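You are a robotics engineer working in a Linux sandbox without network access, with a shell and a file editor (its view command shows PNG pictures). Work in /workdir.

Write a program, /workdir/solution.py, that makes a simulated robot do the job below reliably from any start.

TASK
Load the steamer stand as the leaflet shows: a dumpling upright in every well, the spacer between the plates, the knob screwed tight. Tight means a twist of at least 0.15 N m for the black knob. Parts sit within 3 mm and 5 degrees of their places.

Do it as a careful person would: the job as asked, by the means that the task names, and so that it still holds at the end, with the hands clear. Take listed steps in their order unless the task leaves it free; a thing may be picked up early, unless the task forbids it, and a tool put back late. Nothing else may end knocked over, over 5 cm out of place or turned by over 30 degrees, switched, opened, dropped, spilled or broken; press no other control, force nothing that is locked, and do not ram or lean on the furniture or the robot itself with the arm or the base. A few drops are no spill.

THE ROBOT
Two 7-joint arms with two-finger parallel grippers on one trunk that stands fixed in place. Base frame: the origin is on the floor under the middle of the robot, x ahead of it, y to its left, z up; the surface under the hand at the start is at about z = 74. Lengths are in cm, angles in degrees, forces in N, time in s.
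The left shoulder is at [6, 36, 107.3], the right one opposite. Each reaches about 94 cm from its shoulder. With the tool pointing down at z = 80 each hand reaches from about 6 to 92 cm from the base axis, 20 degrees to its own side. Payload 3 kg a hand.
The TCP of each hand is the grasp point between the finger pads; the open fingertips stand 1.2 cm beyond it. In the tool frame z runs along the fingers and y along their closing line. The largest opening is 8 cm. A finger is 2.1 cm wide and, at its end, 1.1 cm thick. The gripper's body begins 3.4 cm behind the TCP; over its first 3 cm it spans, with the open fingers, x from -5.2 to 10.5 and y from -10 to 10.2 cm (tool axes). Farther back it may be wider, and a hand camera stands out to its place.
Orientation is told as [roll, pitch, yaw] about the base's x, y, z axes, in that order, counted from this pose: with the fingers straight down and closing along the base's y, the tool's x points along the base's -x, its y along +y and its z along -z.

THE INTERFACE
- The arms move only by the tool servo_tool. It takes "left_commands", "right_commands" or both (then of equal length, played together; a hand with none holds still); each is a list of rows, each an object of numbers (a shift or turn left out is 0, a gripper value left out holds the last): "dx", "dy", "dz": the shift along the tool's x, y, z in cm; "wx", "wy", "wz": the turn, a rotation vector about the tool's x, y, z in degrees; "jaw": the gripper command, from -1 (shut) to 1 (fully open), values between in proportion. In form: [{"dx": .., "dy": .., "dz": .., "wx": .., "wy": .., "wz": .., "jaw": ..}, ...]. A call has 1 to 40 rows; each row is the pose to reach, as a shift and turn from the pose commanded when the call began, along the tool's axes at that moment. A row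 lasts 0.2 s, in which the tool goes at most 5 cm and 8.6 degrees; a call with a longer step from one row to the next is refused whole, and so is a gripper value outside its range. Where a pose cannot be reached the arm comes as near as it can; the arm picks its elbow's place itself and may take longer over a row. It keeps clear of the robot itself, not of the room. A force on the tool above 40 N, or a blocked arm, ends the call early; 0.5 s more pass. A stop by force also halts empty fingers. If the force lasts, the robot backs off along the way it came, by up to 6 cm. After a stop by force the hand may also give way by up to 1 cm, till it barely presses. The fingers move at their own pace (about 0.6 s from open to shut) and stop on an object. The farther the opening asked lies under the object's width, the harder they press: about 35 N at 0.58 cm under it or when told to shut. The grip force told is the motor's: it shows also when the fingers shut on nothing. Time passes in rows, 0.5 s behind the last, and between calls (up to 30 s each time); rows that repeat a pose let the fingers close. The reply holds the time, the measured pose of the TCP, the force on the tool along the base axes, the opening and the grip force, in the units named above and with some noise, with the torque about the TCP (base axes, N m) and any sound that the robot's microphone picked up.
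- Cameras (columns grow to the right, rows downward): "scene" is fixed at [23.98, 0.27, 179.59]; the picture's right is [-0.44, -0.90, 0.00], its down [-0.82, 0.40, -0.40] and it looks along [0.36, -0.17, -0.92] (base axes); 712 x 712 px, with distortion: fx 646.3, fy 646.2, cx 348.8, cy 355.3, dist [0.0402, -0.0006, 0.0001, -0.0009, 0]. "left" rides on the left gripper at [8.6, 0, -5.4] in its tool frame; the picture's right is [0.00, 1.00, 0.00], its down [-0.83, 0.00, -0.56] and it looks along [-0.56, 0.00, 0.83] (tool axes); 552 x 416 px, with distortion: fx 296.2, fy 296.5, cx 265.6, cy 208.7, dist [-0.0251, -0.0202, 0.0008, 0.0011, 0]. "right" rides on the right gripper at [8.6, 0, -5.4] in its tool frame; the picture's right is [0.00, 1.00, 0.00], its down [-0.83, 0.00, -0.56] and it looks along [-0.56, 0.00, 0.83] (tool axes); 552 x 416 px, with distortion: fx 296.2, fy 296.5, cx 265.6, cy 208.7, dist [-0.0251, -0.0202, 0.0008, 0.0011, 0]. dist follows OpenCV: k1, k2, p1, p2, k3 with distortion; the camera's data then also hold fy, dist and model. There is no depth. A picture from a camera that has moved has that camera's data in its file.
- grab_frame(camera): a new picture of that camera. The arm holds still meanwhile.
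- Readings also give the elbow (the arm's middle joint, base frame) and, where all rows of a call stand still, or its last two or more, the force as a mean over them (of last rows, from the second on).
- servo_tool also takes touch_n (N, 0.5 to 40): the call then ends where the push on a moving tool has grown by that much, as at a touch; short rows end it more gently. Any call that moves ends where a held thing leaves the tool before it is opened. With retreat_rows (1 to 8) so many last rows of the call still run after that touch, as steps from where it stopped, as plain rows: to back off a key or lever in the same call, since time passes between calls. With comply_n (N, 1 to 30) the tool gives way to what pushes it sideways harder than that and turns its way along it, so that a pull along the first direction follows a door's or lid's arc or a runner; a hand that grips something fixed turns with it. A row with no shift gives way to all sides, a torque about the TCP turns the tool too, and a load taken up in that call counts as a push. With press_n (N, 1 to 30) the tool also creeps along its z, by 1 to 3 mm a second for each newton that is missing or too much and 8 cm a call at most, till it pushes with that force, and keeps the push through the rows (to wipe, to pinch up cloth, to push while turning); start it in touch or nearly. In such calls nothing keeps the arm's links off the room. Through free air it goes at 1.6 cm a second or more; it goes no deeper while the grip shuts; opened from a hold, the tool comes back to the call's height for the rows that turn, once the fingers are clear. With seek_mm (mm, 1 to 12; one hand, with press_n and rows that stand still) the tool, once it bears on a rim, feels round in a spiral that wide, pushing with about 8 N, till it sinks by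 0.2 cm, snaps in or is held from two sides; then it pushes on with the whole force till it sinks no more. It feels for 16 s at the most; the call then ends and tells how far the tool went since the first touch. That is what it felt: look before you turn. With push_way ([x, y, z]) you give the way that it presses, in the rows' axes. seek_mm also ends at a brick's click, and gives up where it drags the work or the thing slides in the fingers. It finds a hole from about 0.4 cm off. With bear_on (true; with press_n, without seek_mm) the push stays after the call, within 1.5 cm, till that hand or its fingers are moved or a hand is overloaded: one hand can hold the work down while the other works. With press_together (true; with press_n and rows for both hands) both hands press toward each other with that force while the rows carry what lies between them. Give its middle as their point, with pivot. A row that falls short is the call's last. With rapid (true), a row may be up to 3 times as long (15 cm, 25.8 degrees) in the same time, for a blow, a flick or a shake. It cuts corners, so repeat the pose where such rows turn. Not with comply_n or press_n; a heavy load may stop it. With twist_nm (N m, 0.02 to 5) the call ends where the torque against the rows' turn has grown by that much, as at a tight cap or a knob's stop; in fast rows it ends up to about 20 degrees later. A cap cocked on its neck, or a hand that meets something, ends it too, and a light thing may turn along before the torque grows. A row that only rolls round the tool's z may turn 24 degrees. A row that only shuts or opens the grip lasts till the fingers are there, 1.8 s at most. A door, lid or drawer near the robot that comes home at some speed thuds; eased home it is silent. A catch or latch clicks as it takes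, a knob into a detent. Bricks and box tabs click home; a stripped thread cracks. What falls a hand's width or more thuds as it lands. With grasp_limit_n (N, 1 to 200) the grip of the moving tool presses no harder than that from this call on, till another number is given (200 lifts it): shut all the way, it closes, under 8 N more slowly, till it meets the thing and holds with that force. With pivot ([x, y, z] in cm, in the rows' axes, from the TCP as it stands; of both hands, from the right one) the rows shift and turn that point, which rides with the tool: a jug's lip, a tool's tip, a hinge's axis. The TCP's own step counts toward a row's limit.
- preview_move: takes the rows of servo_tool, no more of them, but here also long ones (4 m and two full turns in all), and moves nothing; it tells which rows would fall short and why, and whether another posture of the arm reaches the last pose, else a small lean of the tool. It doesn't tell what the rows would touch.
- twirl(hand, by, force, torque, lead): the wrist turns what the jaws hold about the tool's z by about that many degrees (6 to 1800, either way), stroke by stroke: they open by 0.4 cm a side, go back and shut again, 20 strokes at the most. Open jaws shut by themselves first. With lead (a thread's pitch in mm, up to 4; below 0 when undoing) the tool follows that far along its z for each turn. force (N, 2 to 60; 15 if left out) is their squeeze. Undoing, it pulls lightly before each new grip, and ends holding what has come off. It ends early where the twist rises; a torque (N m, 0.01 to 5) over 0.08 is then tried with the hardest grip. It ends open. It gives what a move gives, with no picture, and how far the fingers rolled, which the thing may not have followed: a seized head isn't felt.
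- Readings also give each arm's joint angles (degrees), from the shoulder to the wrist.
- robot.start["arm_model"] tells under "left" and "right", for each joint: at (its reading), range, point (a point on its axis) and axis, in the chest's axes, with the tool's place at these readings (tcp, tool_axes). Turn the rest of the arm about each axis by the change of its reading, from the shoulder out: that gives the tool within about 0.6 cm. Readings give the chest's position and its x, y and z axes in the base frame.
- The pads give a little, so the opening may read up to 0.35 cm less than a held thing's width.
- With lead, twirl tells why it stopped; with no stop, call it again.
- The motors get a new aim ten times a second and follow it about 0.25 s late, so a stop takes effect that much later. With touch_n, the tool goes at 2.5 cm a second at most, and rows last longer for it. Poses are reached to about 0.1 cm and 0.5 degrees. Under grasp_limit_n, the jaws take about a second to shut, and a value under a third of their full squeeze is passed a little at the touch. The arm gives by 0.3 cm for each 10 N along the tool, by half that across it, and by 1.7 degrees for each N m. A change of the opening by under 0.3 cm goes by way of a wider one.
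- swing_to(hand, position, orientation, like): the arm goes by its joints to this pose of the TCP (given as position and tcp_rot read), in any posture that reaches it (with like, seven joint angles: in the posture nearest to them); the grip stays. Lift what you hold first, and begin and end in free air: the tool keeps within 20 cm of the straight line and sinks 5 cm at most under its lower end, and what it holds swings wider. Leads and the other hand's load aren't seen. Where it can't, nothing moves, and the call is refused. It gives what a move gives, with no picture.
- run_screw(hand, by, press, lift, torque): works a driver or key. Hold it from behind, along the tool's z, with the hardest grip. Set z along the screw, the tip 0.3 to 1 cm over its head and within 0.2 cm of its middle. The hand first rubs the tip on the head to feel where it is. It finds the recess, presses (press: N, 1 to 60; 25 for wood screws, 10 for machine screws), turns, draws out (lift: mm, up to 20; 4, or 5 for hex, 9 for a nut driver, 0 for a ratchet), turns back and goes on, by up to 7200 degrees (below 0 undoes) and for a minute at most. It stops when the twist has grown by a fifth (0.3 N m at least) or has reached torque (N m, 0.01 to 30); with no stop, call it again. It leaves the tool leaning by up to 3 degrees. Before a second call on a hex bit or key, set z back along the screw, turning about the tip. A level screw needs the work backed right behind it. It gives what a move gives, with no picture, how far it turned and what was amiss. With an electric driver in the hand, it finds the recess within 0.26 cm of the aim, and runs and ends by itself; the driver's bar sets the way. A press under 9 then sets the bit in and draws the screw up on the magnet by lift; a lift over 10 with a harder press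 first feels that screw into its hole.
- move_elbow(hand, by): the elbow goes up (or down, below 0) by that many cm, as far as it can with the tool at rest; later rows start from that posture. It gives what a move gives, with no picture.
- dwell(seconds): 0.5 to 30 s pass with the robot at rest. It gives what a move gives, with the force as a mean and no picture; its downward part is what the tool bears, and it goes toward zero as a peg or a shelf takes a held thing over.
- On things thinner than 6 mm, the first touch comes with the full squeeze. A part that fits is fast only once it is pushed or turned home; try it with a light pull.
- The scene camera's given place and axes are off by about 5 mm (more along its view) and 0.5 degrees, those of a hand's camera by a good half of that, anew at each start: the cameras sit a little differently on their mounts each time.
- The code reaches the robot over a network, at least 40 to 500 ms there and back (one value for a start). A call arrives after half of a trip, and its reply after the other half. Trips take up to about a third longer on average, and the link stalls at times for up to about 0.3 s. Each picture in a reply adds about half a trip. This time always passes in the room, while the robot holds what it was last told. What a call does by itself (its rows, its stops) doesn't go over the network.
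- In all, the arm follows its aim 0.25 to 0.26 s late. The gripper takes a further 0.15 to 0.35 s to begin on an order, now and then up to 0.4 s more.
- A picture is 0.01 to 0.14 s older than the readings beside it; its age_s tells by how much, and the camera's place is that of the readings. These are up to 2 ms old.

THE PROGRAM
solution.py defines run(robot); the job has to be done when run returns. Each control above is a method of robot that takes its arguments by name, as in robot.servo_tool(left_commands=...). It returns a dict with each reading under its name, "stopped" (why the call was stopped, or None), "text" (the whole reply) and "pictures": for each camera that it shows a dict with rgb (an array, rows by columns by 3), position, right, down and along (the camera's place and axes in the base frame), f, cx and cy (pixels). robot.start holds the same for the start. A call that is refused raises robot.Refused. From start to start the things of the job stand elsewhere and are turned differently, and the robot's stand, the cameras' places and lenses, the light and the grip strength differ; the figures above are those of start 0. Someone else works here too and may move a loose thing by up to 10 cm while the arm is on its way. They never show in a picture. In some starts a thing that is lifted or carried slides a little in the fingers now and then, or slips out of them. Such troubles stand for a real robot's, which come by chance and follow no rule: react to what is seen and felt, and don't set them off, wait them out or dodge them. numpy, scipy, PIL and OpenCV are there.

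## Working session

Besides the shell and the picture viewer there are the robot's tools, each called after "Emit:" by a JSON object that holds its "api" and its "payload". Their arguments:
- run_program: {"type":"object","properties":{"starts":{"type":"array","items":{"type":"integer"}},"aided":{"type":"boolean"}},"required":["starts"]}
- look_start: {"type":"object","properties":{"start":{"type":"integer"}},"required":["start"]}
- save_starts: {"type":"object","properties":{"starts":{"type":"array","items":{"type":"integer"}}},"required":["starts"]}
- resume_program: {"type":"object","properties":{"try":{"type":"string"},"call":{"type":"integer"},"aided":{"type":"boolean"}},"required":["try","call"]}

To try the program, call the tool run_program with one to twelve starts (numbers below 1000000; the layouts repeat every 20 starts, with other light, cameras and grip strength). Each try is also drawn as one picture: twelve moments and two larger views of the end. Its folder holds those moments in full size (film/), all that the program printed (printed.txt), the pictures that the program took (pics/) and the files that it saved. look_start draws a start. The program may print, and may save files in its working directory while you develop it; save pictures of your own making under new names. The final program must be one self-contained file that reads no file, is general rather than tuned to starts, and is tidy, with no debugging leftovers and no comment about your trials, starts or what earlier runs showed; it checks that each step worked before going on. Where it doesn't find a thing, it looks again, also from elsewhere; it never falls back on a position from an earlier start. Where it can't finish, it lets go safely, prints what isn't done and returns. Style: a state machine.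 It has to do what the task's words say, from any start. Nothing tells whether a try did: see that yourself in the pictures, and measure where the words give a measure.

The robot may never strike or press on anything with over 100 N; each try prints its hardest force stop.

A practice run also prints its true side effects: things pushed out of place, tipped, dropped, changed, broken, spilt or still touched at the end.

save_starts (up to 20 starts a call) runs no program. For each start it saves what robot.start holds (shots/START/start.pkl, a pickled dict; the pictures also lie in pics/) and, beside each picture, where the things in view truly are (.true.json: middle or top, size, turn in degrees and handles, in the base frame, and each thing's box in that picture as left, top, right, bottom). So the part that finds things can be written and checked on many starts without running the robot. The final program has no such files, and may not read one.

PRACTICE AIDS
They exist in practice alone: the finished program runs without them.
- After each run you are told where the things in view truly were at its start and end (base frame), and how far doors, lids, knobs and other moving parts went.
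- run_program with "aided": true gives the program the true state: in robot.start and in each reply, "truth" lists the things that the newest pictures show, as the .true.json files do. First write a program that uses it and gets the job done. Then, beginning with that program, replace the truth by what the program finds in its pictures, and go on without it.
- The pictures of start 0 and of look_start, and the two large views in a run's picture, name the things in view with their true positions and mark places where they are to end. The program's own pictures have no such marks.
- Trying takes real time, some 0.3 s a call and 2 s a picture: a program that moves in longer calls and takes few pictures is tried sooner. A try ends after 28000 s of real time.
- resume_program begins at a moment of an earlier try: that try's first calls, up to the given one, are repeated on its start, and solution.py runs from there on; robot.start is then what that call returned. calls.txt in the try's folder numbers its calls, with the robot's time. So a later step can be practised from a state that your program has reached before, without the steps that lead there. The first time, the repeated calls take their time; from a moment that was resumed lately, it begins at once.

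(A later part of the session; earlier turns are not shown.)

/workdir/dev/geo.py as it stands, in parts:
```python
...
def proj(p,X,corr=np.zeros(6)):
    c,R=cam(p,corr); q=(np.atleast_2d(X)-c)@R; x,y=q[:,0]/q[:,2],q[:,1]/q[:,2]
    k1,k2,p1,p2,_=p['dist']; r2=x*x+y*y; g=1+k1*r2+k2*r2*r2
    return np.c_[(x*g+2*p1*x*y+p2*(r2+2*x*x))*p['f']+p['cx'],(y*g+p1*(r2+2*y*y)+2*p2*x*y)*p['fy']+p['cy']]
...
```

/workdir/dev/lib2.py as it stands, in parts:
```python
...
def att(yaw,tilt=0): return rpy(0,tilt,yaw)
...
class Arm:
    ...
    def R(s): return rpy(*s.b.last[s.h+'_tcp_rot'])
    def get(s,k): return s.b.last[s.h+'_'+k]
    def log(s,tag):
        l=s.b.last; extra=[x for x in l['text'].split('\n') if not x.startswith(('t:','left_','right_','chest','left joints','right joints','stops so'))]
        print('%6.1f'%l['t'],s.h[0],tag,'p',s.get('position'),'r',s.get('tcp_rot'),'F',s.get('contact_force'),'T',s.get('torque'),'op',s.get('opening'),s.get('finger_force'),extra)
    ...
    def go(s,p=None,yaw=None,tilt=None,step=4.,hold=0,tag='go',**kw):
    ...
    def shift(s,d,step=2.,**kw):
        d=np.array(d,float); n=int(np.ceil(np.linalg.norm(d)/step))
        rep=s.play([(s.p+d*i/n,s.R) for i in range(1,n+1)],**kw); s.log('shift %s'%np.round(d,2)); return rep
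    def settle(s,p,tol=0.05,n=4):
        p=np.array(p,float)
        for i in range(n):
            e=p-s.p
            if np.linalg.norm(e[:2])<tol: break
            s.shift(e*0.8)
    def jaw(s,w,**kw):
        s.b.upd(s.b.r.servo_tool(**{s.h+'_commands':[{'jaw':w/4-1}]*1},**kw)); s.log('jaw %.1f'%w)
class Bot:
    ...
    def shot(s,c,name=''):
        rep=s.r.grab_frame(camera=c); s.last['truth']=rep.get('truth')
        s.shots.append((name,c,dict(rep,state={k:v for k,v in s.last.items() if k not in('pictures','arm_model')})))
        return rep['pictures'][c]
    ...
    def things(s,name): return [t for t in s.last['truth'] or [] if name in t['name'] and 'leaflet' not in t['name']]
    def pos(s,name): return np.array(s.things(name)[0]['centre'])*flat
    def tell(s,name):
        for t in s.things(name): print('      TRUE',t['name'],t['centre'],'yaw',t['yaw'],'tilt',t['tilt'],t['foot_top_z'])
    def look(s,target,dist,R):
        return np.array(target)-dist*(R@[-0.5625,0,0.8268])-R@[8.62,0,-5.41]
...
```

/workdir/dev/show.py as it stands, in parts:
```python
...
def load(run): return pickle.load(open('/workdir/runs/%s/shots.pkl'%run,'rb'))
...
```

View /workdir/dev/a.png

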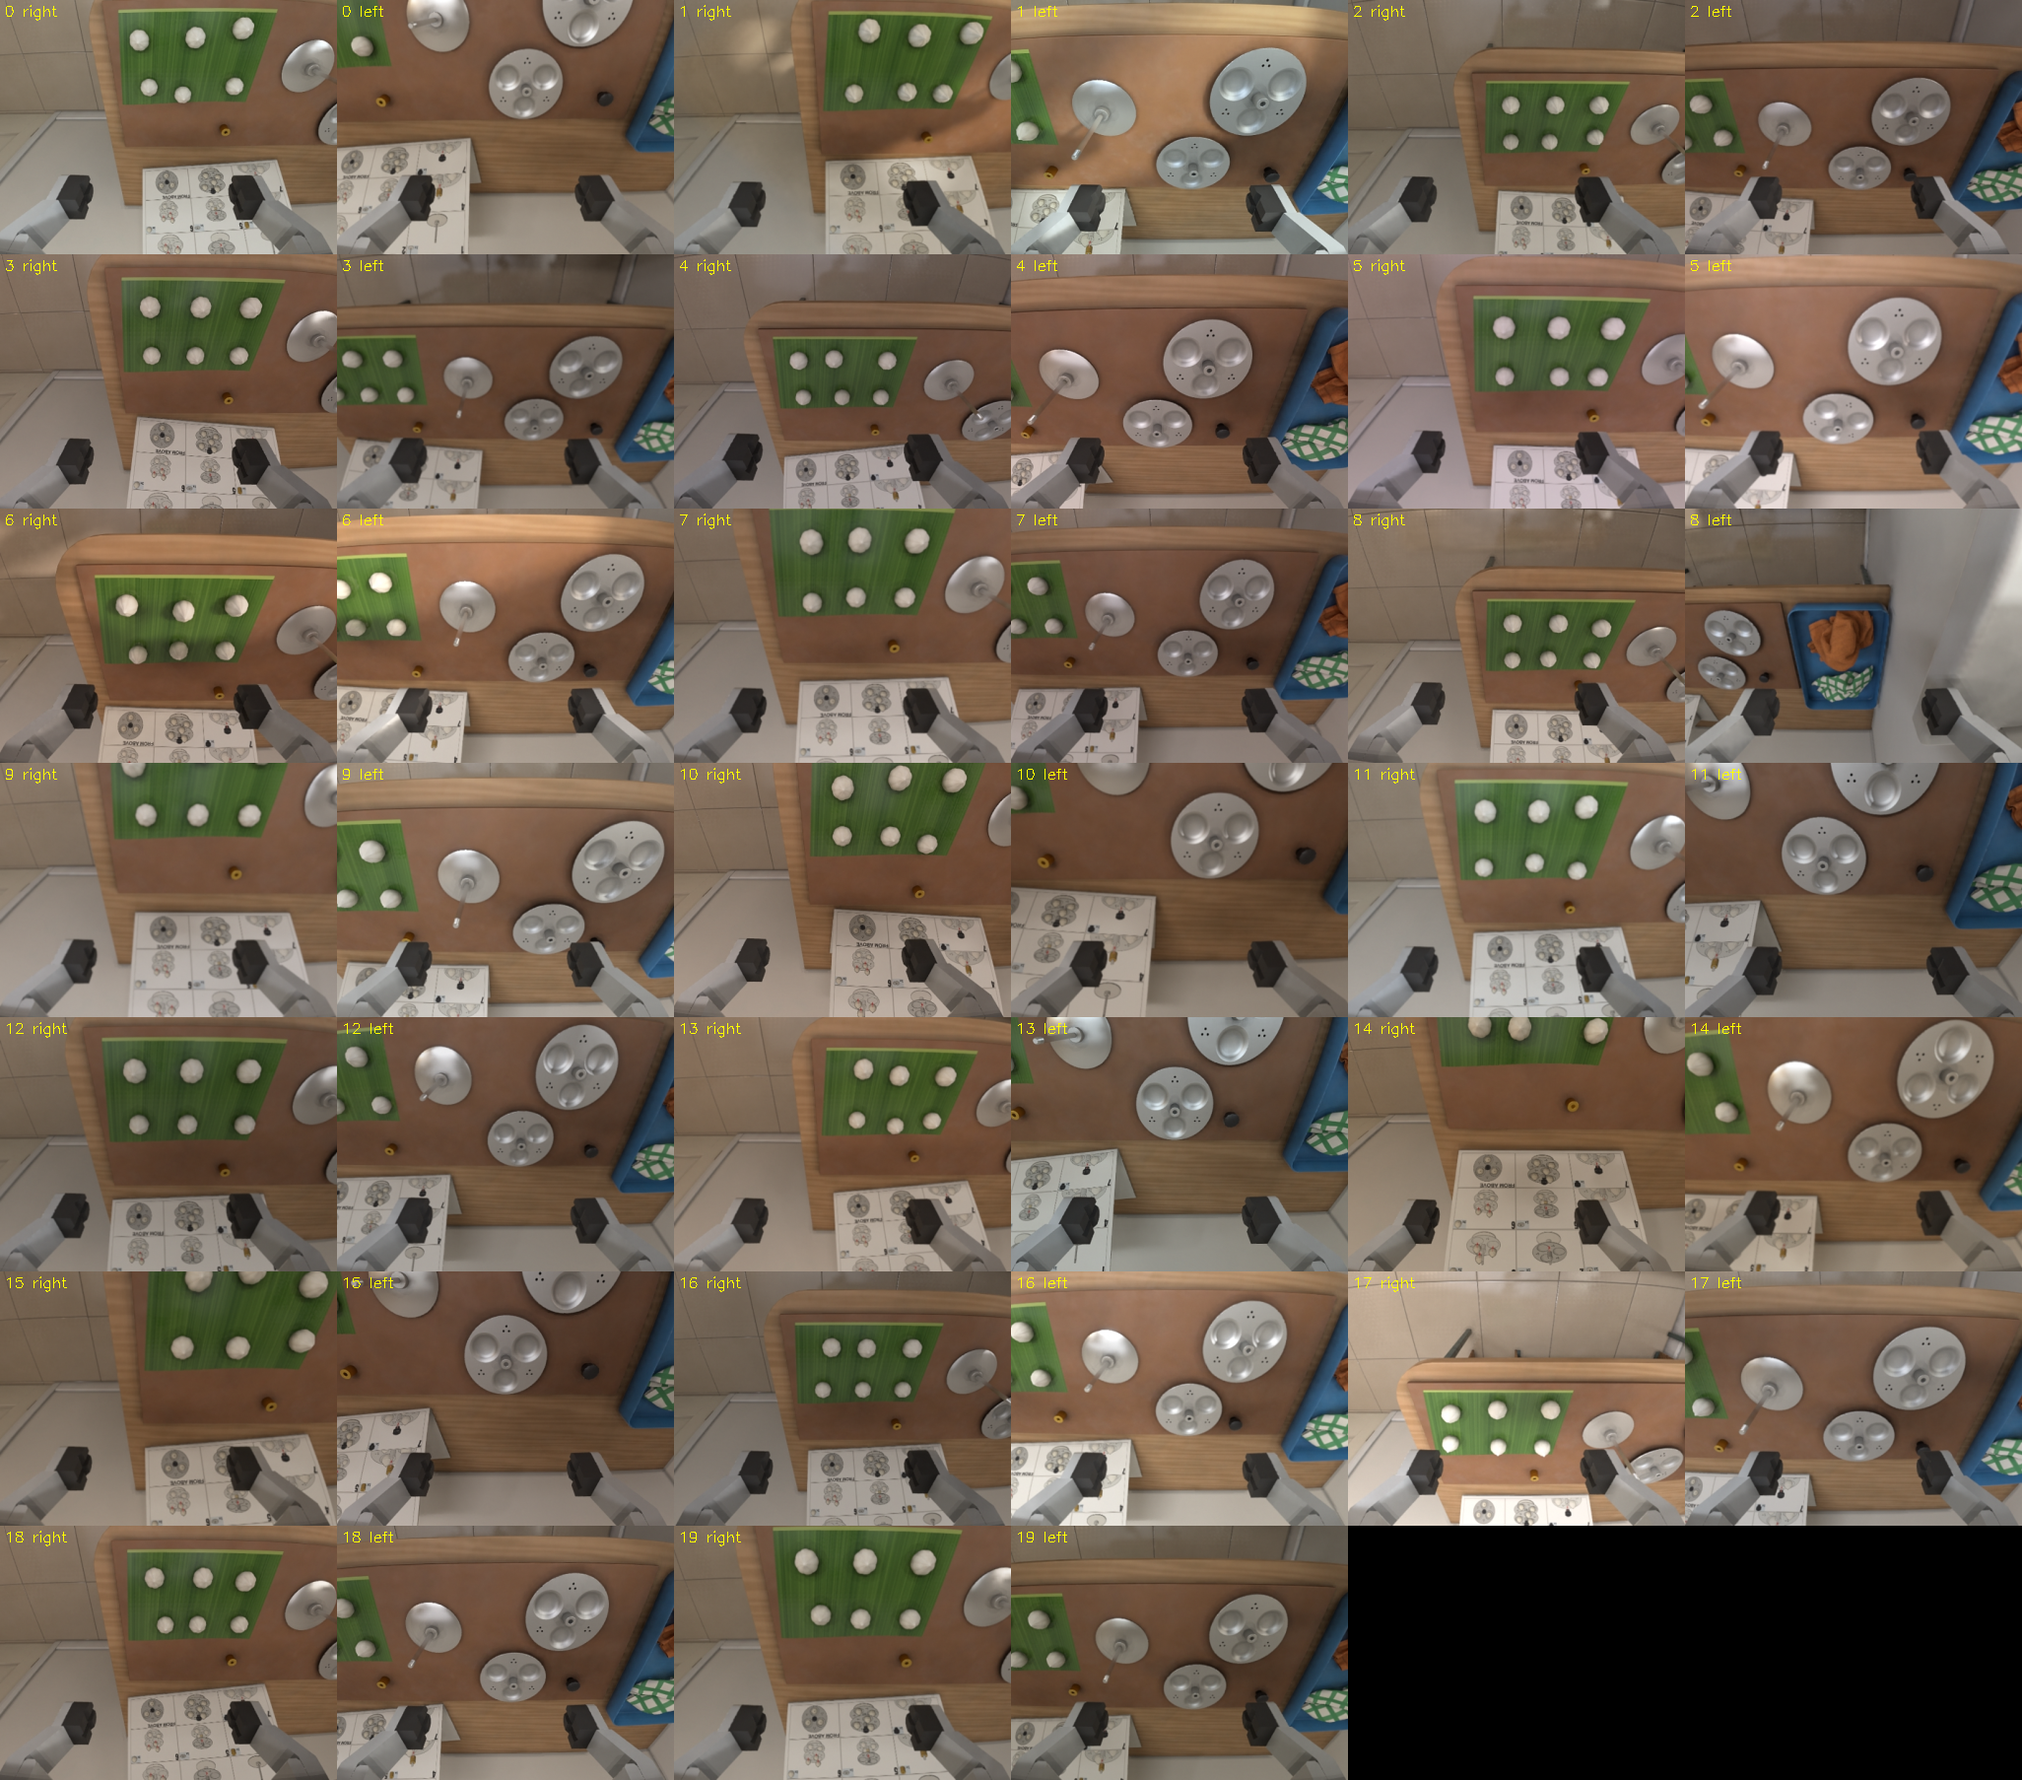

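Emit:
{"api": "save_starts", "payload": {"starts": [20,21,22,23,24,25,26,27,28,29,30,31,32,33,34,35,36,37,38,39]}}

```text
shots/20: start.pkl, pics/000_scene.true.json, pics/000_right.true.json, pics/000_left.true.json
shots/21: start.pkl, pics/000_scene.true.json, pics/000_right.true.json, pics/000_left.true.json
shots/22: start.pkl, pics/000_scene.true.json, pics/000_right.true.json, pics/000_left.true.json
shots/23: start.pkl, pics/000_scene.true.json, pics/000_right.true.json, pics/000_left.true.json
shots/24: start.pkl, pics/000_scene.true.json, pics/000_right.true.json, pics/000_left.true.json
shots/25: start.pkl, pics/000_scene.true.json, pics/000_right.true.json, pics/000_left.true.json
shots/26: start.pkl, pics/000_scene.true.json, pics/000_right.true.json, pics/000_left.true.json
shots/27: start.pkl, pics/000_scene.true.json, pics/000_right.true.json, pics/000_left.true.json
shots/28: start.pkl, pics/000_scene.true.json, pics/000_right.true.json, pics/000_left.true.json
shots/29: start.pkl, pics/000_scene.true.json, pics/000_right.true.json, pics/000_left.true.json
shots/30: start.pkl, pics/000_scene.true.json, pics/000_right.true.json, pics/000_left.true.json
shots/31: start.pkl, pics/000_scene.true.json, pics/000_right.true.json, pics/000_left.true.json
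shots/32: start.pkl, pics/000_scene.true.json, pics/000_right.true.json, pics/000_left.true.json
shots/33: start.pkl, pics/000_scene.true.json, pics/000_right.true.json, pics/000_left.true.json
shots/34: start.pkl, pics/000_scene.true.json, pics/000_right.true.json, pics/000_left.true.json
shots/35: start.pkl, pics/000_scene.true.json, pics/000_right.true.json, pics/000_left.true.json
shots/36: start.pkl, pics/000_scene.true.json, pics/000_right.true.json, pics/000_left.true.json
shots/37: start.pkl, pics/000_scene.true.json, pics/000_right.true.json, pics/000_left.true.json
shots/38: start.pkl, pics/000_scene.true.json, pics/000_right.true.json, pics/000_left.true.json
shots/39: start.pkl, pics/000_scene.true.json, pics/000_right.true.json, pics/000_left.true.json
```

Emit:
{"api": "save_starts", "payload": {"starts": [40,41,42,43,44,45,46,47,48,49,50,51,52,53,54,55,56,57,58,59]}}

```text
shots/40: start.pkl, pics/000_scene.true.json, pics/000_right.true.json, pics/000_left.true.json
shots/41: start.pkl, pics/000_scene.true.json, pics/000_right.true.json, pics/000_left.true.json
shots/42: start.pkl, pics/000_scene.true.json, pics/000_right.true.json, pics/000_left.true.json
shots/43: start.pkl, pics/000_scene.true.json, pics/000_right.true.json, pics/000_left.true.json
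shots/44: start.pkl, pics/000_scene.true.json, pics/000_right.true.json, pics/000_left.true.json
shots/45: start.pkl, pics/000_scene.true.json, pics/000_right.true.json, pics/000_left.true.json
shots/46: start.pkl, pics/000_scene.true.json, pics/000_right.true.json, pics/000_left.true.json
shots/47: start.pkl, pics/000_scene.true.json, pics/000_right.true.json, pics/000_left.true.json
shots/48: start.pkl, pics/000_scene.true.json, pics/000_right.true.json, pics/000_left.true.json
shots/49: start.pkl, pics/000_scene.true.json, pics/000_right.true.json, pics/000_left.true.json
shots/50: start.pkl, pics/000_scene.true.json, pics/000_right.true.json, pics/000_left.true.json
shots/51: start.pkl, pics/000_scene.true.json, pics/000_right.true.json, pics/000_left.true.json
shots/52: start.pkl, pics/000_scene.true.json, pics/000_right.true.json, pics/000_left.true.json
shots/53: start.pkl, pics/000_scene.true.json, pics/000_right.true.json, pics/000_left.true.json
shots/54: start.pkl, pics/000_scene.true.json, pics/000_right.true.json, pics/000_left.true.json
shots/55: start.pkl, pics/000_scene.true.json, pics/000_right.true.json, pics/000_left.true.json
shots/56: start.pkl, pics/000_scene.true.json, pics/000_right.true.json, pics/000_left.true.json
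shots/57: start.pkl, pics/000_scene.true.json, pics/000_right.true.json, pics/000_left.true.json
shots/58: start.pkl, pics/000_scene.true.json, pics/000_right.true.json, pics/000_left.true.json
shots/59: start.pkl, pics/000_scene.true.json, pics/000_right.true.json, pics/000_left.true.json
```

```bash
cd /workdir/dev; cat > data.py <<'EOF'
import pickle, json, numpy as np, os
def start(i):
    s=pickle.load(open('/workdir/shots/%d/start.pkl'%i,'rb')); T=[]
    for c in ('scene','left','right'):
        j=json.load(open('/workdir/shots/%d/pics/000_%s.true.json'%(i,c)))
        for t in (j if isinstance(j,list) else j['things']):
            if 'centre' in t and not any(t['name']==q['name'] and t['centre']==q['centre'] for q in T): T.append(t)
    return s,T
EOF
head -c 900 ../shots/20/pics/000_left.true.json; python - <<'EOF'
import sys; sys.path.insert(0,'/workdir/dev')
from data import *
for i in (0,20,40,4,24,44,10,30,50):
    s,T=start(i); print(i,s['left_position'],s['right_position'],s['pictures']['left']['f'],[(t['name'][-5:],t['centre'],t['yaw']) for t in T if t['name'].endswith(('stand','plate','board','knob'))])
EOF
```

```text
{"time_s": 0.0, "things": [{"name": "steamer stand", "centre": [55.6, -8.6, 81.4], "size": [11.6, 11.6, 12.8], "yaw": -89.0, "tilt": 0, "foot_top_z": [75.0, 87.8], "box": [101, 31, 223, 155]}, {"name": "steamer plate", "centre": [68.8, 8.6, 76.8], "size": [16.0, 16.0, 3.6], "yaw": -89.0, "tilt": 0, "foot_top_z": [75.0, 78.6], "box": [257, 152, 392, 263]}, {"name": "rice dumpling", "centre": [48.2, -25.3, 76.9], "size": [3.8, 3.6, 3.9], "yaw": -134.0, "tilt": 0, "foot_top_z": [75.0, 78.9], "box": [-29, 4, -2, 50]}, {"name": "rice dumpling", "centre": [49.9, -34.2, 76.9], "size": [3.8, 3.6, 3.9], "yaw": -52.0, "tilt": 0, "foot_top_z": [75.0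, 78.9]}, {"name": "rice dumpling", "centre": [50.3, -45.1, 76.9], "size": [3.8, 3.6, 3.9], "yaw": 175.0, "tilt": 0, "foot_top_z": [75.0, 78.9]}, {"name": "steamer plate", "centre": [52.2, 18.4, 76.8], "size": [16.0, 16.0, 3.6], "yaw": -89.0, "tilt": 0, 0 [61.65, 3.2, 108.67] [52.98, -40.57, 109.13] 296.2 [('stand', [55.5, -8.6, 81.4], -89.0), ('plate', [68.8, 8.6, 76.8], -89.0), ('plate', [52.2, 18.3, 76.8], -89.0), (' knob', [71.1, 26.6, 76.4], -89.0), ('board', [60.5, -8.6, 74.5], -89.0)]
20 [56.75, 1.99, 99.67] [40.99, -41.14, 107.37] 296.2 [('stand', [55.6, -8.6, 81.4], -89.0), ('plate', [68.8, 8.6, 76.8], -89.0), ('plate', [52.2, 18.4, 76.8], -89.0), (' knob', [71.1, 26.6, 76.4], -89.0), ('board', [60.5, -8.5, 74.5], -89.0)]
40 [66.83, 0.86, 105.82] [45.35, -42.26, 108.77] 296.2 [('stand', [55.5, -8.6, 81.4], -89.0), ('plate', [68.8, 8.6, 76.8], -89.0), ('plate', [52.2, 18.3, 76.8], -89.0), (' knob', [71.1, 26.6, 76.4], -89.0), ('board', [60.5, -8.6, 74.5], -89.0)]
4 [61.2, 22.69, 100.27] [55.96, -25.22, 105.78] 296.2 [('stand', [71.7, 1.9, 81.4], -90.0), ('plate', [85.1, 18.9, 76.8], -90.0), ('plate', [68.6, 28.9, 76.8], -90.0), (' knob', [86.3, 34.1, 76.4], -111.0), ('board', [76.7, 1.9, 74.5], -90.0)]
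24 [58.52, 12.09, 104.46] [59.26, -32.95, 107.42] 296.2 [('stand', [71.7, 1.9, 81.4], -90.0), ('plate', [85.1, 18.9, 76.8], -90.0), ('plate', [68.6, 28.9, 76.8], -90.0), (' knob', [86.3, 34.1, 76.4], -111.0), ('board', [76.7, 1.9, 74.5], -90.0)]
44 [59.53, 22.63, 109.14] [58.72, -29.4, 103.06] 296.2 [('stand', [71.7, 1.9, 81.4], -90.0), ('plate', [85.1, 18.9, 76.8], -90.0), ('plate', [68.6, 28.9, 76.8], -90.0), (' knob', [86.3, 34.1, 76.4], -111.0), ('board', [76.7, 1.9, 74.5], -90.0)]
10 [61.5, 11.64, 103.95] [52.31, -34.21, 105.99] 296.2 [('stand', [51.0, 2.0, 81.4], -90.0), ('plate', [64.5, 19.0, 76.8], -90.0), ('plate', [48.0, 29.0, 76.8], -90.0), (' knob', [67.0, 37.0, 76.4], -90.0), ('board', [56.0, 2.0, 74.5], -90.0)]
30 [54.34, 12.07, 105.45] [49.79, -34.89, 102.43] 296.2 [('stand', [51.0, 2.0, 81.4], -90.0), ('plate', [64.5, 19.0, 76.8], -90.0), ('plate', [48.0, 29.0, 76.8], -90.0), (' knob', [67.0, 37.0, 76.4], -90.0), ('board', [56.0, 2.0, 74.5], -90.0)]
50 [53.01, 14.22, 106.96] [43.83, -30.85, 106.47] 296.2 [('stand', [51.0, 2.0, 81.4], -90.0), ('plate', [64.5, 19.0, 76.8], -90.0), ('plate', [48.0, 29.0, 76.8], -90.0), (' knob', [67.0, 37.0, 76.4], -90.0), ('board', [56.0, 2.0, 74.5], -90.0)]
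```

```bash
cd /workdir/dev; python -c "import matplotlib" ; cat > cols.py <<'EOF'
from data import *; from geo import *
import collections
acc=collections.defaultdict(list); boards=[]; noise=[]
for i in range(60):
    s,T=start(i)
    B=[t for t in T if 'board' in t['name']][0]['centre']
    for c in ('left','right'):
        p=s['pictures'][c]; L=np.log(cv2.GaussianBlur(p['rgb'].astype(np.float32),(0,0),1.0)+4)
        F=np.dstack([L[...,0]-L[...,1],L[...,1]-L[...,2],L.mean(2)])
        def samp(P):
            uv=proj(p,np.array(P)); ok=(uv[:,0]>2)&(uv[:,0]<549)&(uv[:,1]>2)&(uv[:,1]<295)
            uv=uv[ok].round().astype(int); return F[uv[:,1],uv[:,0]]
        g=np.array([[B[0]+x,B[1]+y,75] for x in np.arange(-16,17,1) for y in np.arange(-41,42,1)])
        free=np.ones(len(g),bool)
        for t in T:
            if 'size' in t and t['size'][0]<20 and 'leaf' not in t['name']: free&=np.linalg.norm(g[:,:2]-t['centre'][:2],axis=1)>t['size'][0]/2+2
        leaf=(g[:,0]-B[0]<5)&(g[:,1]-B[1]<-10)
        b=samp(g[free&~leaf])
        if len(b)<50: continue
        m=np.median(b,0); boards.append(m)
        acc['board']+=list(b[::20]-m)
        acc['leaf']+=list(samp(g[free&(g[:,0]-B[0]<2)&(g[:,0]-B[0]>-13)&(g[:,1]-B[1]<-14)&(g[:,1]-B[1]>-37)])[::5]-m)
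        acc['table']+=list(samp([[B[0]+19,B[1]+y,74] for y in range(15,40,5)]+[[B[0]-20,B[1]+y,74] for y in range(-30,30,5)])-m)
        for t in T:
            k=t['name'].split()[-1]; C=np.array(t['centre'])
            ring=lambda r,z,n=8:[[C[0]+r*np.cos(a),C[1]+r*np.sin(a),z] for a in np.arange(n)*2*np.pi/n]
            if k=='plate': acc[k]+=list(samp(ring(7,76.3)+ring(4,76.3))-m)
            if k=='stand': acc[k]+=list(samp(ring(4.5,75.3))-m)
            if k=='dumpling': acc[k]+=list(samp(ring(0.9,76.6,4))-m)
            if k=='knob': acc[k]+=list(samp(ring(0.6,77.2))-m)
            if k=='spacer': acc[k]+=list(samp(ring(0.45,76.3))-m)
print('board abs',np.percentile(boards,[0,5,50,95,100],axis=0).round(2).T.tolist())
for k,v in acc.items(): print(k,len(v),np.percentile(v,[1,10,50,90,99],axis=0).round(2).T.tolist())
im=np.full((800,800,3),255,np.uint8)
col=dict(board=(30,60,140),leaf=(0,160,0),table=(80,160,220),plate=(255,0,0),stand=(255,160,0),dumpling=(255,0,255),knob=(0,0,0),spacer=(0,0,255))
for k,v in acc.items():
    for q in v: cv2.circle(im,(int(500+q[0]*400),int(550-q[1]*400)),1,col[k],-1)
cv2.imwrite('a.png',im)
EOF
python cols.py
```

```text
Traceback (most recent call last):
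  File "<string>", line 1, in <module>
    import matplotlib
ModuleNotFoundError: No module named 'matplotlib'
Traceback (most recent call last):
  File "/workdir/dev/cols.py", line 6, in <module>
    B=[t for t in T if 'board' in t['name']][0]['centre']
      ~~~~~~~~~~~~~~~~~~~~~~~~~~~~~~~~~~~~~~^^^
IndexError: list index out of range
```

View /workdir/dev/a.png

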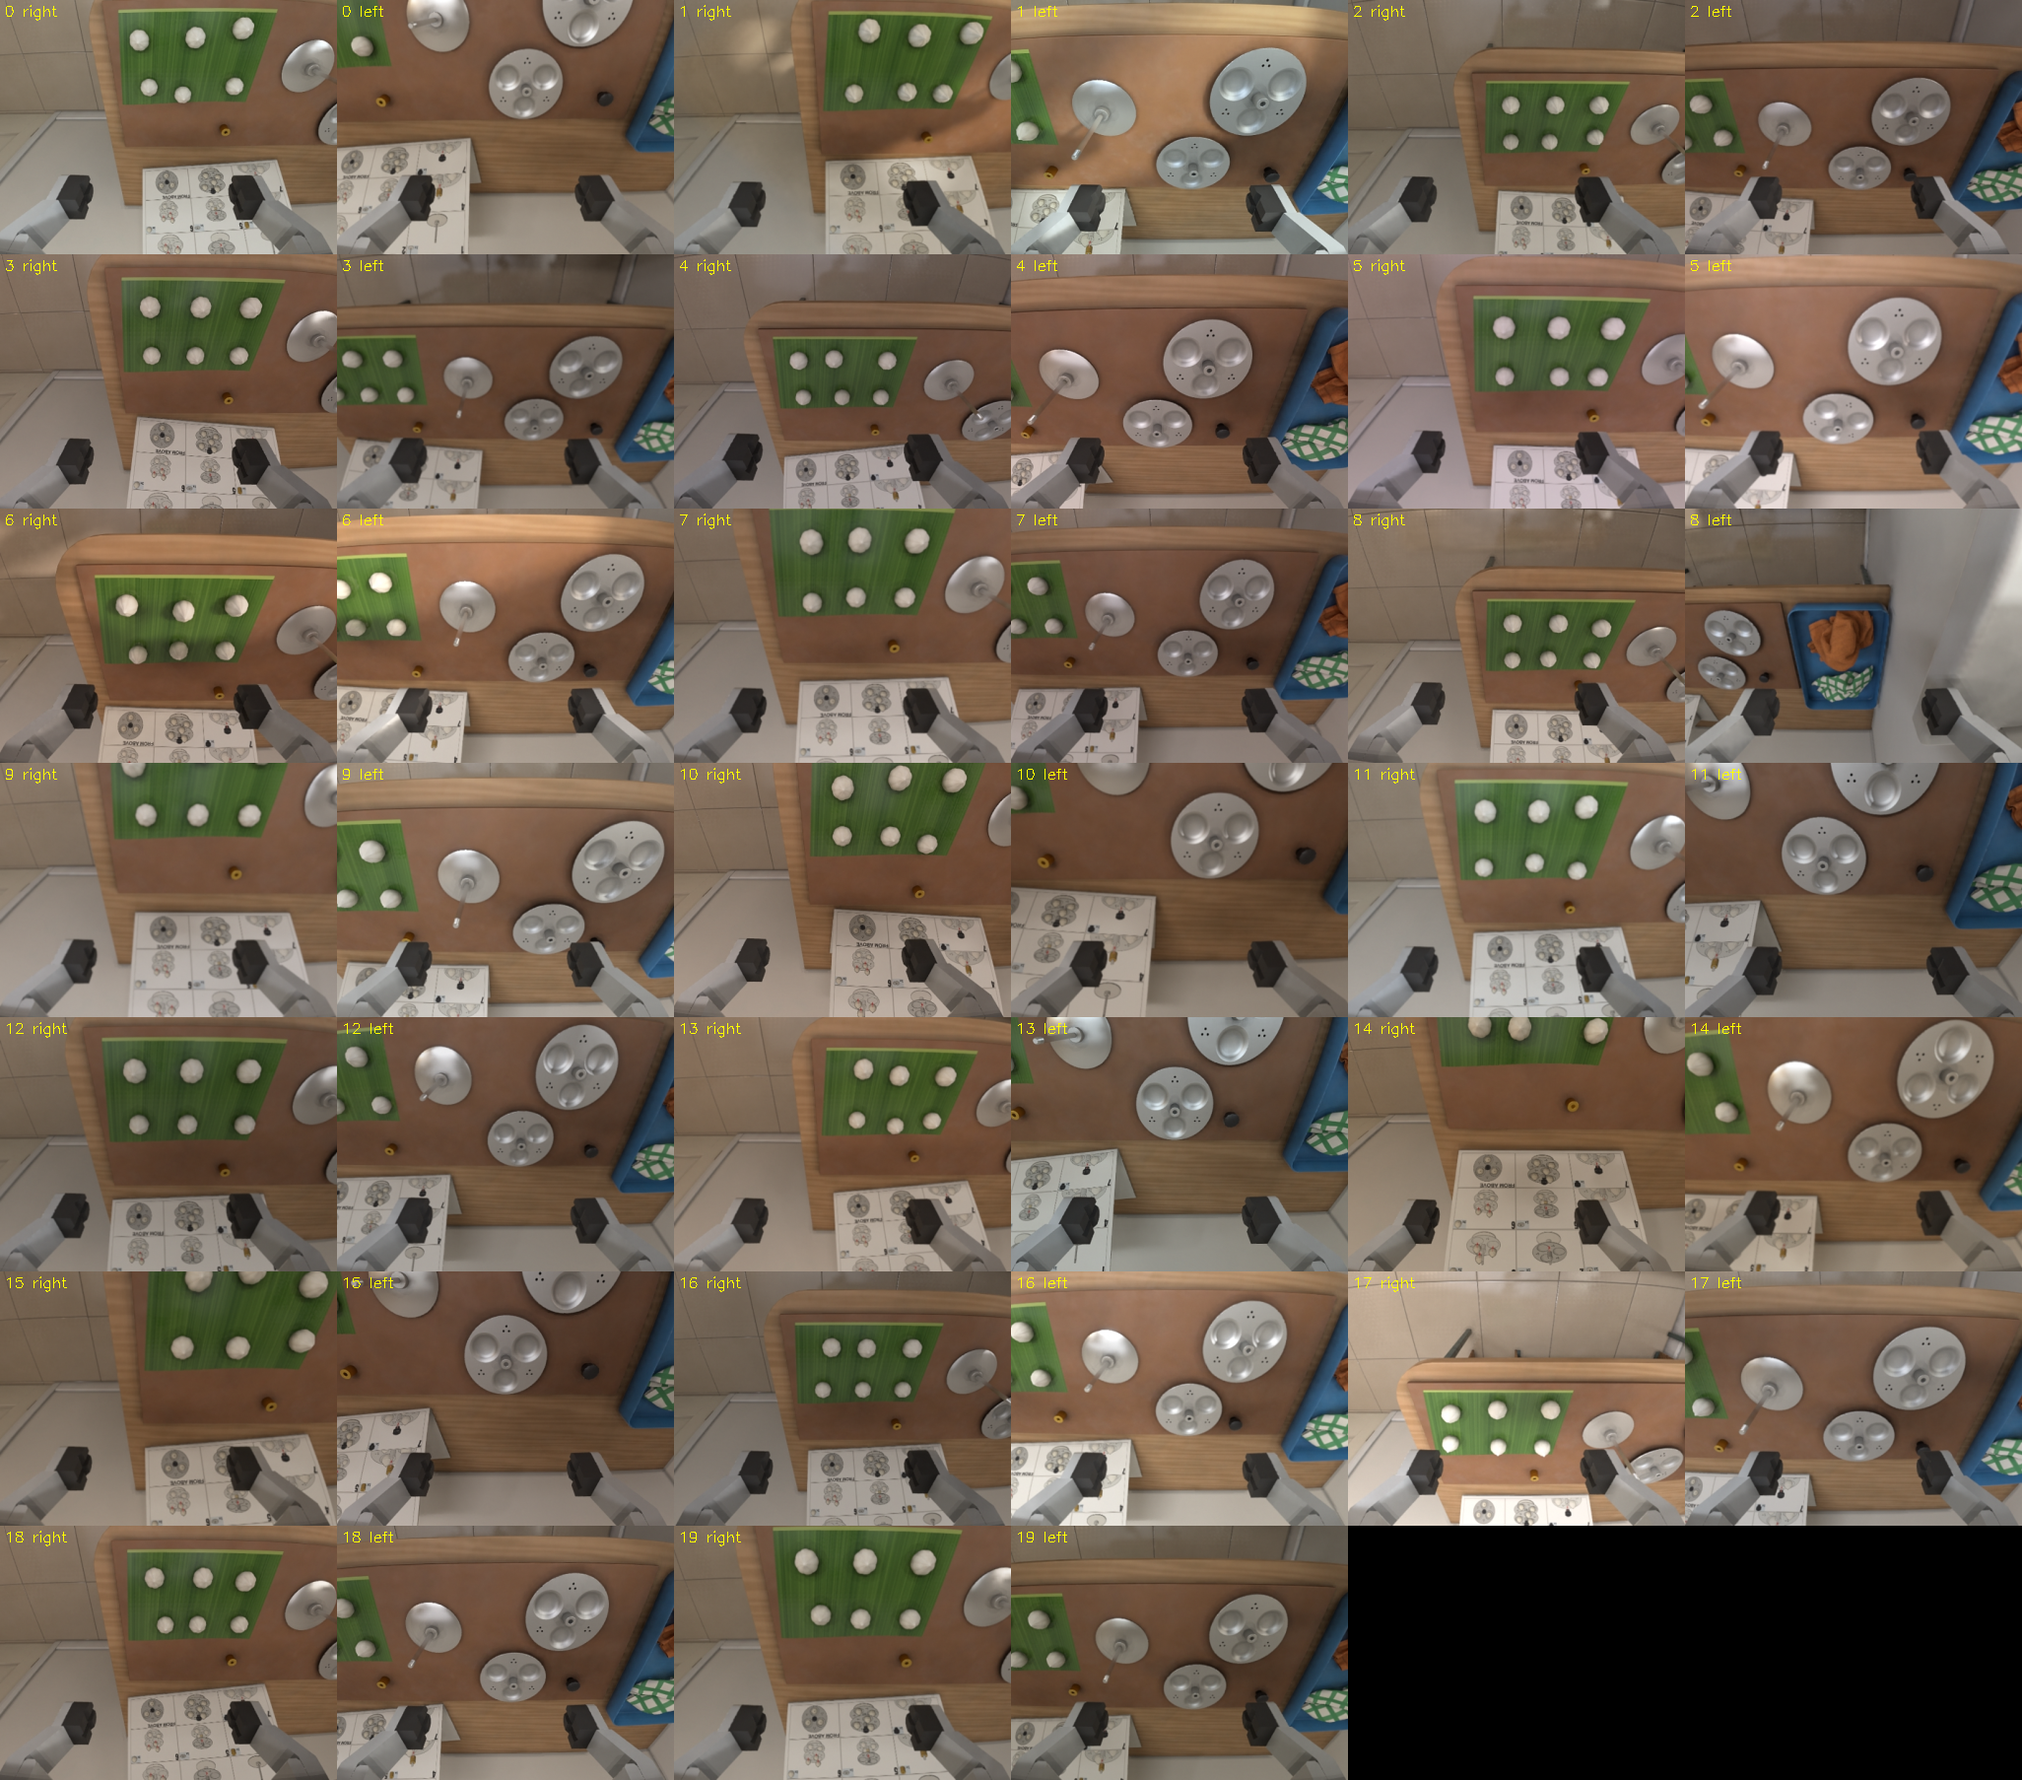

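```bash
cd /workdir/dev; cat > data.py <<'EOF'
import pickle, json, numpy as np, os
def start(i):
    s=pickle.load(open('/workdir/shots/%d/start.pkl'%i,'rb')); T=[]
    for k in [i]+[k for k in range(i%20,60,20) if k!=i]:
      for c in ('scene','left','right'):
        j=json.load(open('/workdir/shots/%d/pics/000_%s.true.json'%(k,c)))
        for t in j['things']:
            if 'centre' in t and not any(t['name']==q['name'] and np.linalg.norm(np.subtract(t['centre'],q['centre']))<2 for q in T): T.append(t)
    return s,T
EOF
sed -i "s/B=\[t for t in T if 'board' in t\['name'\]\]\[0\]\['centre'\]/B=[t for t in T if 'board' in t['name']]\n    if not B: print('skip',i); continue\n    B=B[0]['centre']/" cols.py; python cols.py && cp a.png c.png
```

```text
board abs [[0.27, 0.29, 0.34, 0.39, 0.46], [0.19, 0.23, 0.29, 0.35, 0.37], [4.05, 4.13, 4.34, 4.53, 4.75]]
board 5103 [[-0.26, -0.03, -0.0, 0.02, 0.03], [-0.14, -0.04, 0.0, 0.03, 0.07], [-0.41, -0.18, 0.0, 0.12, 0.43]]
leaf 1968 [[-0.7, -0.66, -0.6, -0.55, -0.37], [-0.02, 0.23, 0.33, 0.48, 0.57], [-0.4, -0.29, -0.17, -0.05, 0.23]]
table 836 [[-0.64, -0.13, -0.09, -0.05, -0.0], [-0.24, -0.05, 0.0, 0.06, 0.43], [-0.31, -0.01, 0.29, 0.48, 0.7]]
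stand 780 [[-0.35, -0.31, -0.28, -0.26, -0.23], [-0.32, -0.27, -0.22, -0.2, -0.17], [0.28, 0.39, 0.51, 0.8, 1.15]]
plate 2083 [[-0.36, -0.32, -0.29, -0.27, 0.0], [-0.31, -0.27, -0.23, -0.2, 0.03], [-0.02, 0.26, 0.44, 0.68, 1.03]]
dumpling 1788 [[-0.34, -0.31, -0.29, -0.27, -0.22], [-0.27, -0.24, -0.21, -0.19, -0.01], [0.06, 0.61, 0.76, 0.89, 1.08]]
spacer 889 [[-0.22, -0.08, -0.02, 0.22, 0.28], [-0.15, 0.48, 0.65, 1.27, 1.44], [-1.02, -0.84, -0.16, 0.12, 0.26]]
knob 448 [[-0.32, -0.3, -0.28, -0.25, -0.22], [-0.3, -0.28, -0.25, -0.22, -0.18], [-1.05, -0.79, -0.67, -0.51, 0.06]]
```

```bash
cd /workdir; cat > dev/t_data.py <<'EOF'
def job(b,L,R):
    HL,HR=[60,24,113],[60,-22,113]
    R.go(HR,0,10); L.go(HL,0,10)
    W={}
    def note(c,n):
        b.shot(c,n)
        for k in ('stand','knob','spacer'):
            if b.things(k): W[k]=b.pos(k)
    note('right','survey'); ds=[np.array(t['centre'])*flat for t in b.things('dumpling')]
    note('left','survey'); ps=sorted([np.array(t['centre'])*flat for t in b.things('plate')],key=lambda p:p[0])
    def views(A,name,z,d,atts,P):
        for yaw,tilt in atts:
            A.go(b.look(P+up*z,d,att(yaw,tilt)),yaw,tilt); note(A.h,'cal '+name)
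            P=min((np.array(t['centre'])*flat for t in b.things(name)),key=lambda c:np.linalg.norm(c-P))
        return P
    ps[0]=views(L,'plate',76.3,23,[(40,0),(-20,30),(-80,-5),(-140,15)],ps[0])
    L.go(L.p*flat+up*98)
    views(L,'stand',78,27,[(-140,10),(-80,-5),(-20,30),(40,0)],W['stand'])
    L.go(HL,0,10)
    views(R,'stand',78,27,[(-40,0),(20,30),(80,-5),(140,10)],W['stand'])
    def carry(A,name,P,h,op,lim,yaw,tilt):
        def near(p): return min(b.things(name),key=lambda t:np.linalg.norm(np.array(t['centre'])-p))
        A.go(A.p*flat+up*max(A.p[2],94))
        A.go(P+up*94,yaw,tilt,jaw=op)
        for k in range(3):
            A.go(P+up*83); b.shot(A.h,name+' above'); Q=np.array(near(P+up*76)['centre'])*flat
            if np.linalg.norm(Q-P)<0.3: break
            print('MOVED',name,P,Q); P=Q
        A.go(P+up*(75+h),step=1.5,touch_n=6); A.settle(P+up*(75+h),0.08,2)
        A.jaw(0,grasp_limit_n=lim); b.shot(A.h,name+' grip')
        def rel():
            t=near(A.p); return A.R.T@(np.array(t['centre'])-A.p),t['tilt']
        r0,t0=rel(); print('HELD',name,r0.round(2),t0)
        sg=1 if A is R else -1
        for q in ([0,0,83],[0,0,92],[-8,sg*8,92],[0,0,92],[-8,sg*8,92],[0,0,92],[0,0,83]):
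            A.go(P+q,step=2.5); r,t=rel()
            if np.linalg.norm(r-r0)>0.17 or abs(t-t0)>1.5:
                print('SLID',name,(r-r0).round(2),t0,t,near(A.p),A.get('opening')); b.shot(A.h,name+' slid'); r0,t0=r,t
                if np.linalg.norm(r)>4: A.jaw(6); A.go(A.p*flat+up*94); b.tell(name); return
        b.shot(A.h,name+' held')
        A.go(P+up*(76.5+h)); A.shift(-up*2,0.25,touch_n=2); A.jaw(op); A.go(A.p*flat+up*94)
    ds.sort(key=lambda d:-np.linalg.norm(d-W['stand']))
    carry(R,'dumpling',ds[0],2.5,6,6,0,15)
    carry(R,'dumpling',ds[1],2.5,6,6,40,0)
    far=W['spacer'][0]>80
    if not far: carry(R,'spacer',W['spacer'],2.2,4,20,0,0)
    R.go(HR,0,10)
    carry(L,'plate',ps[0],2.9,4,200,0,0)
    if not far: carry(L,'knob',W['knob'],2.3,5.2,200,0,0)
EOF
cat dev/lib2.py dev/t_data.py > solution.py
```

```text
(no output)
```

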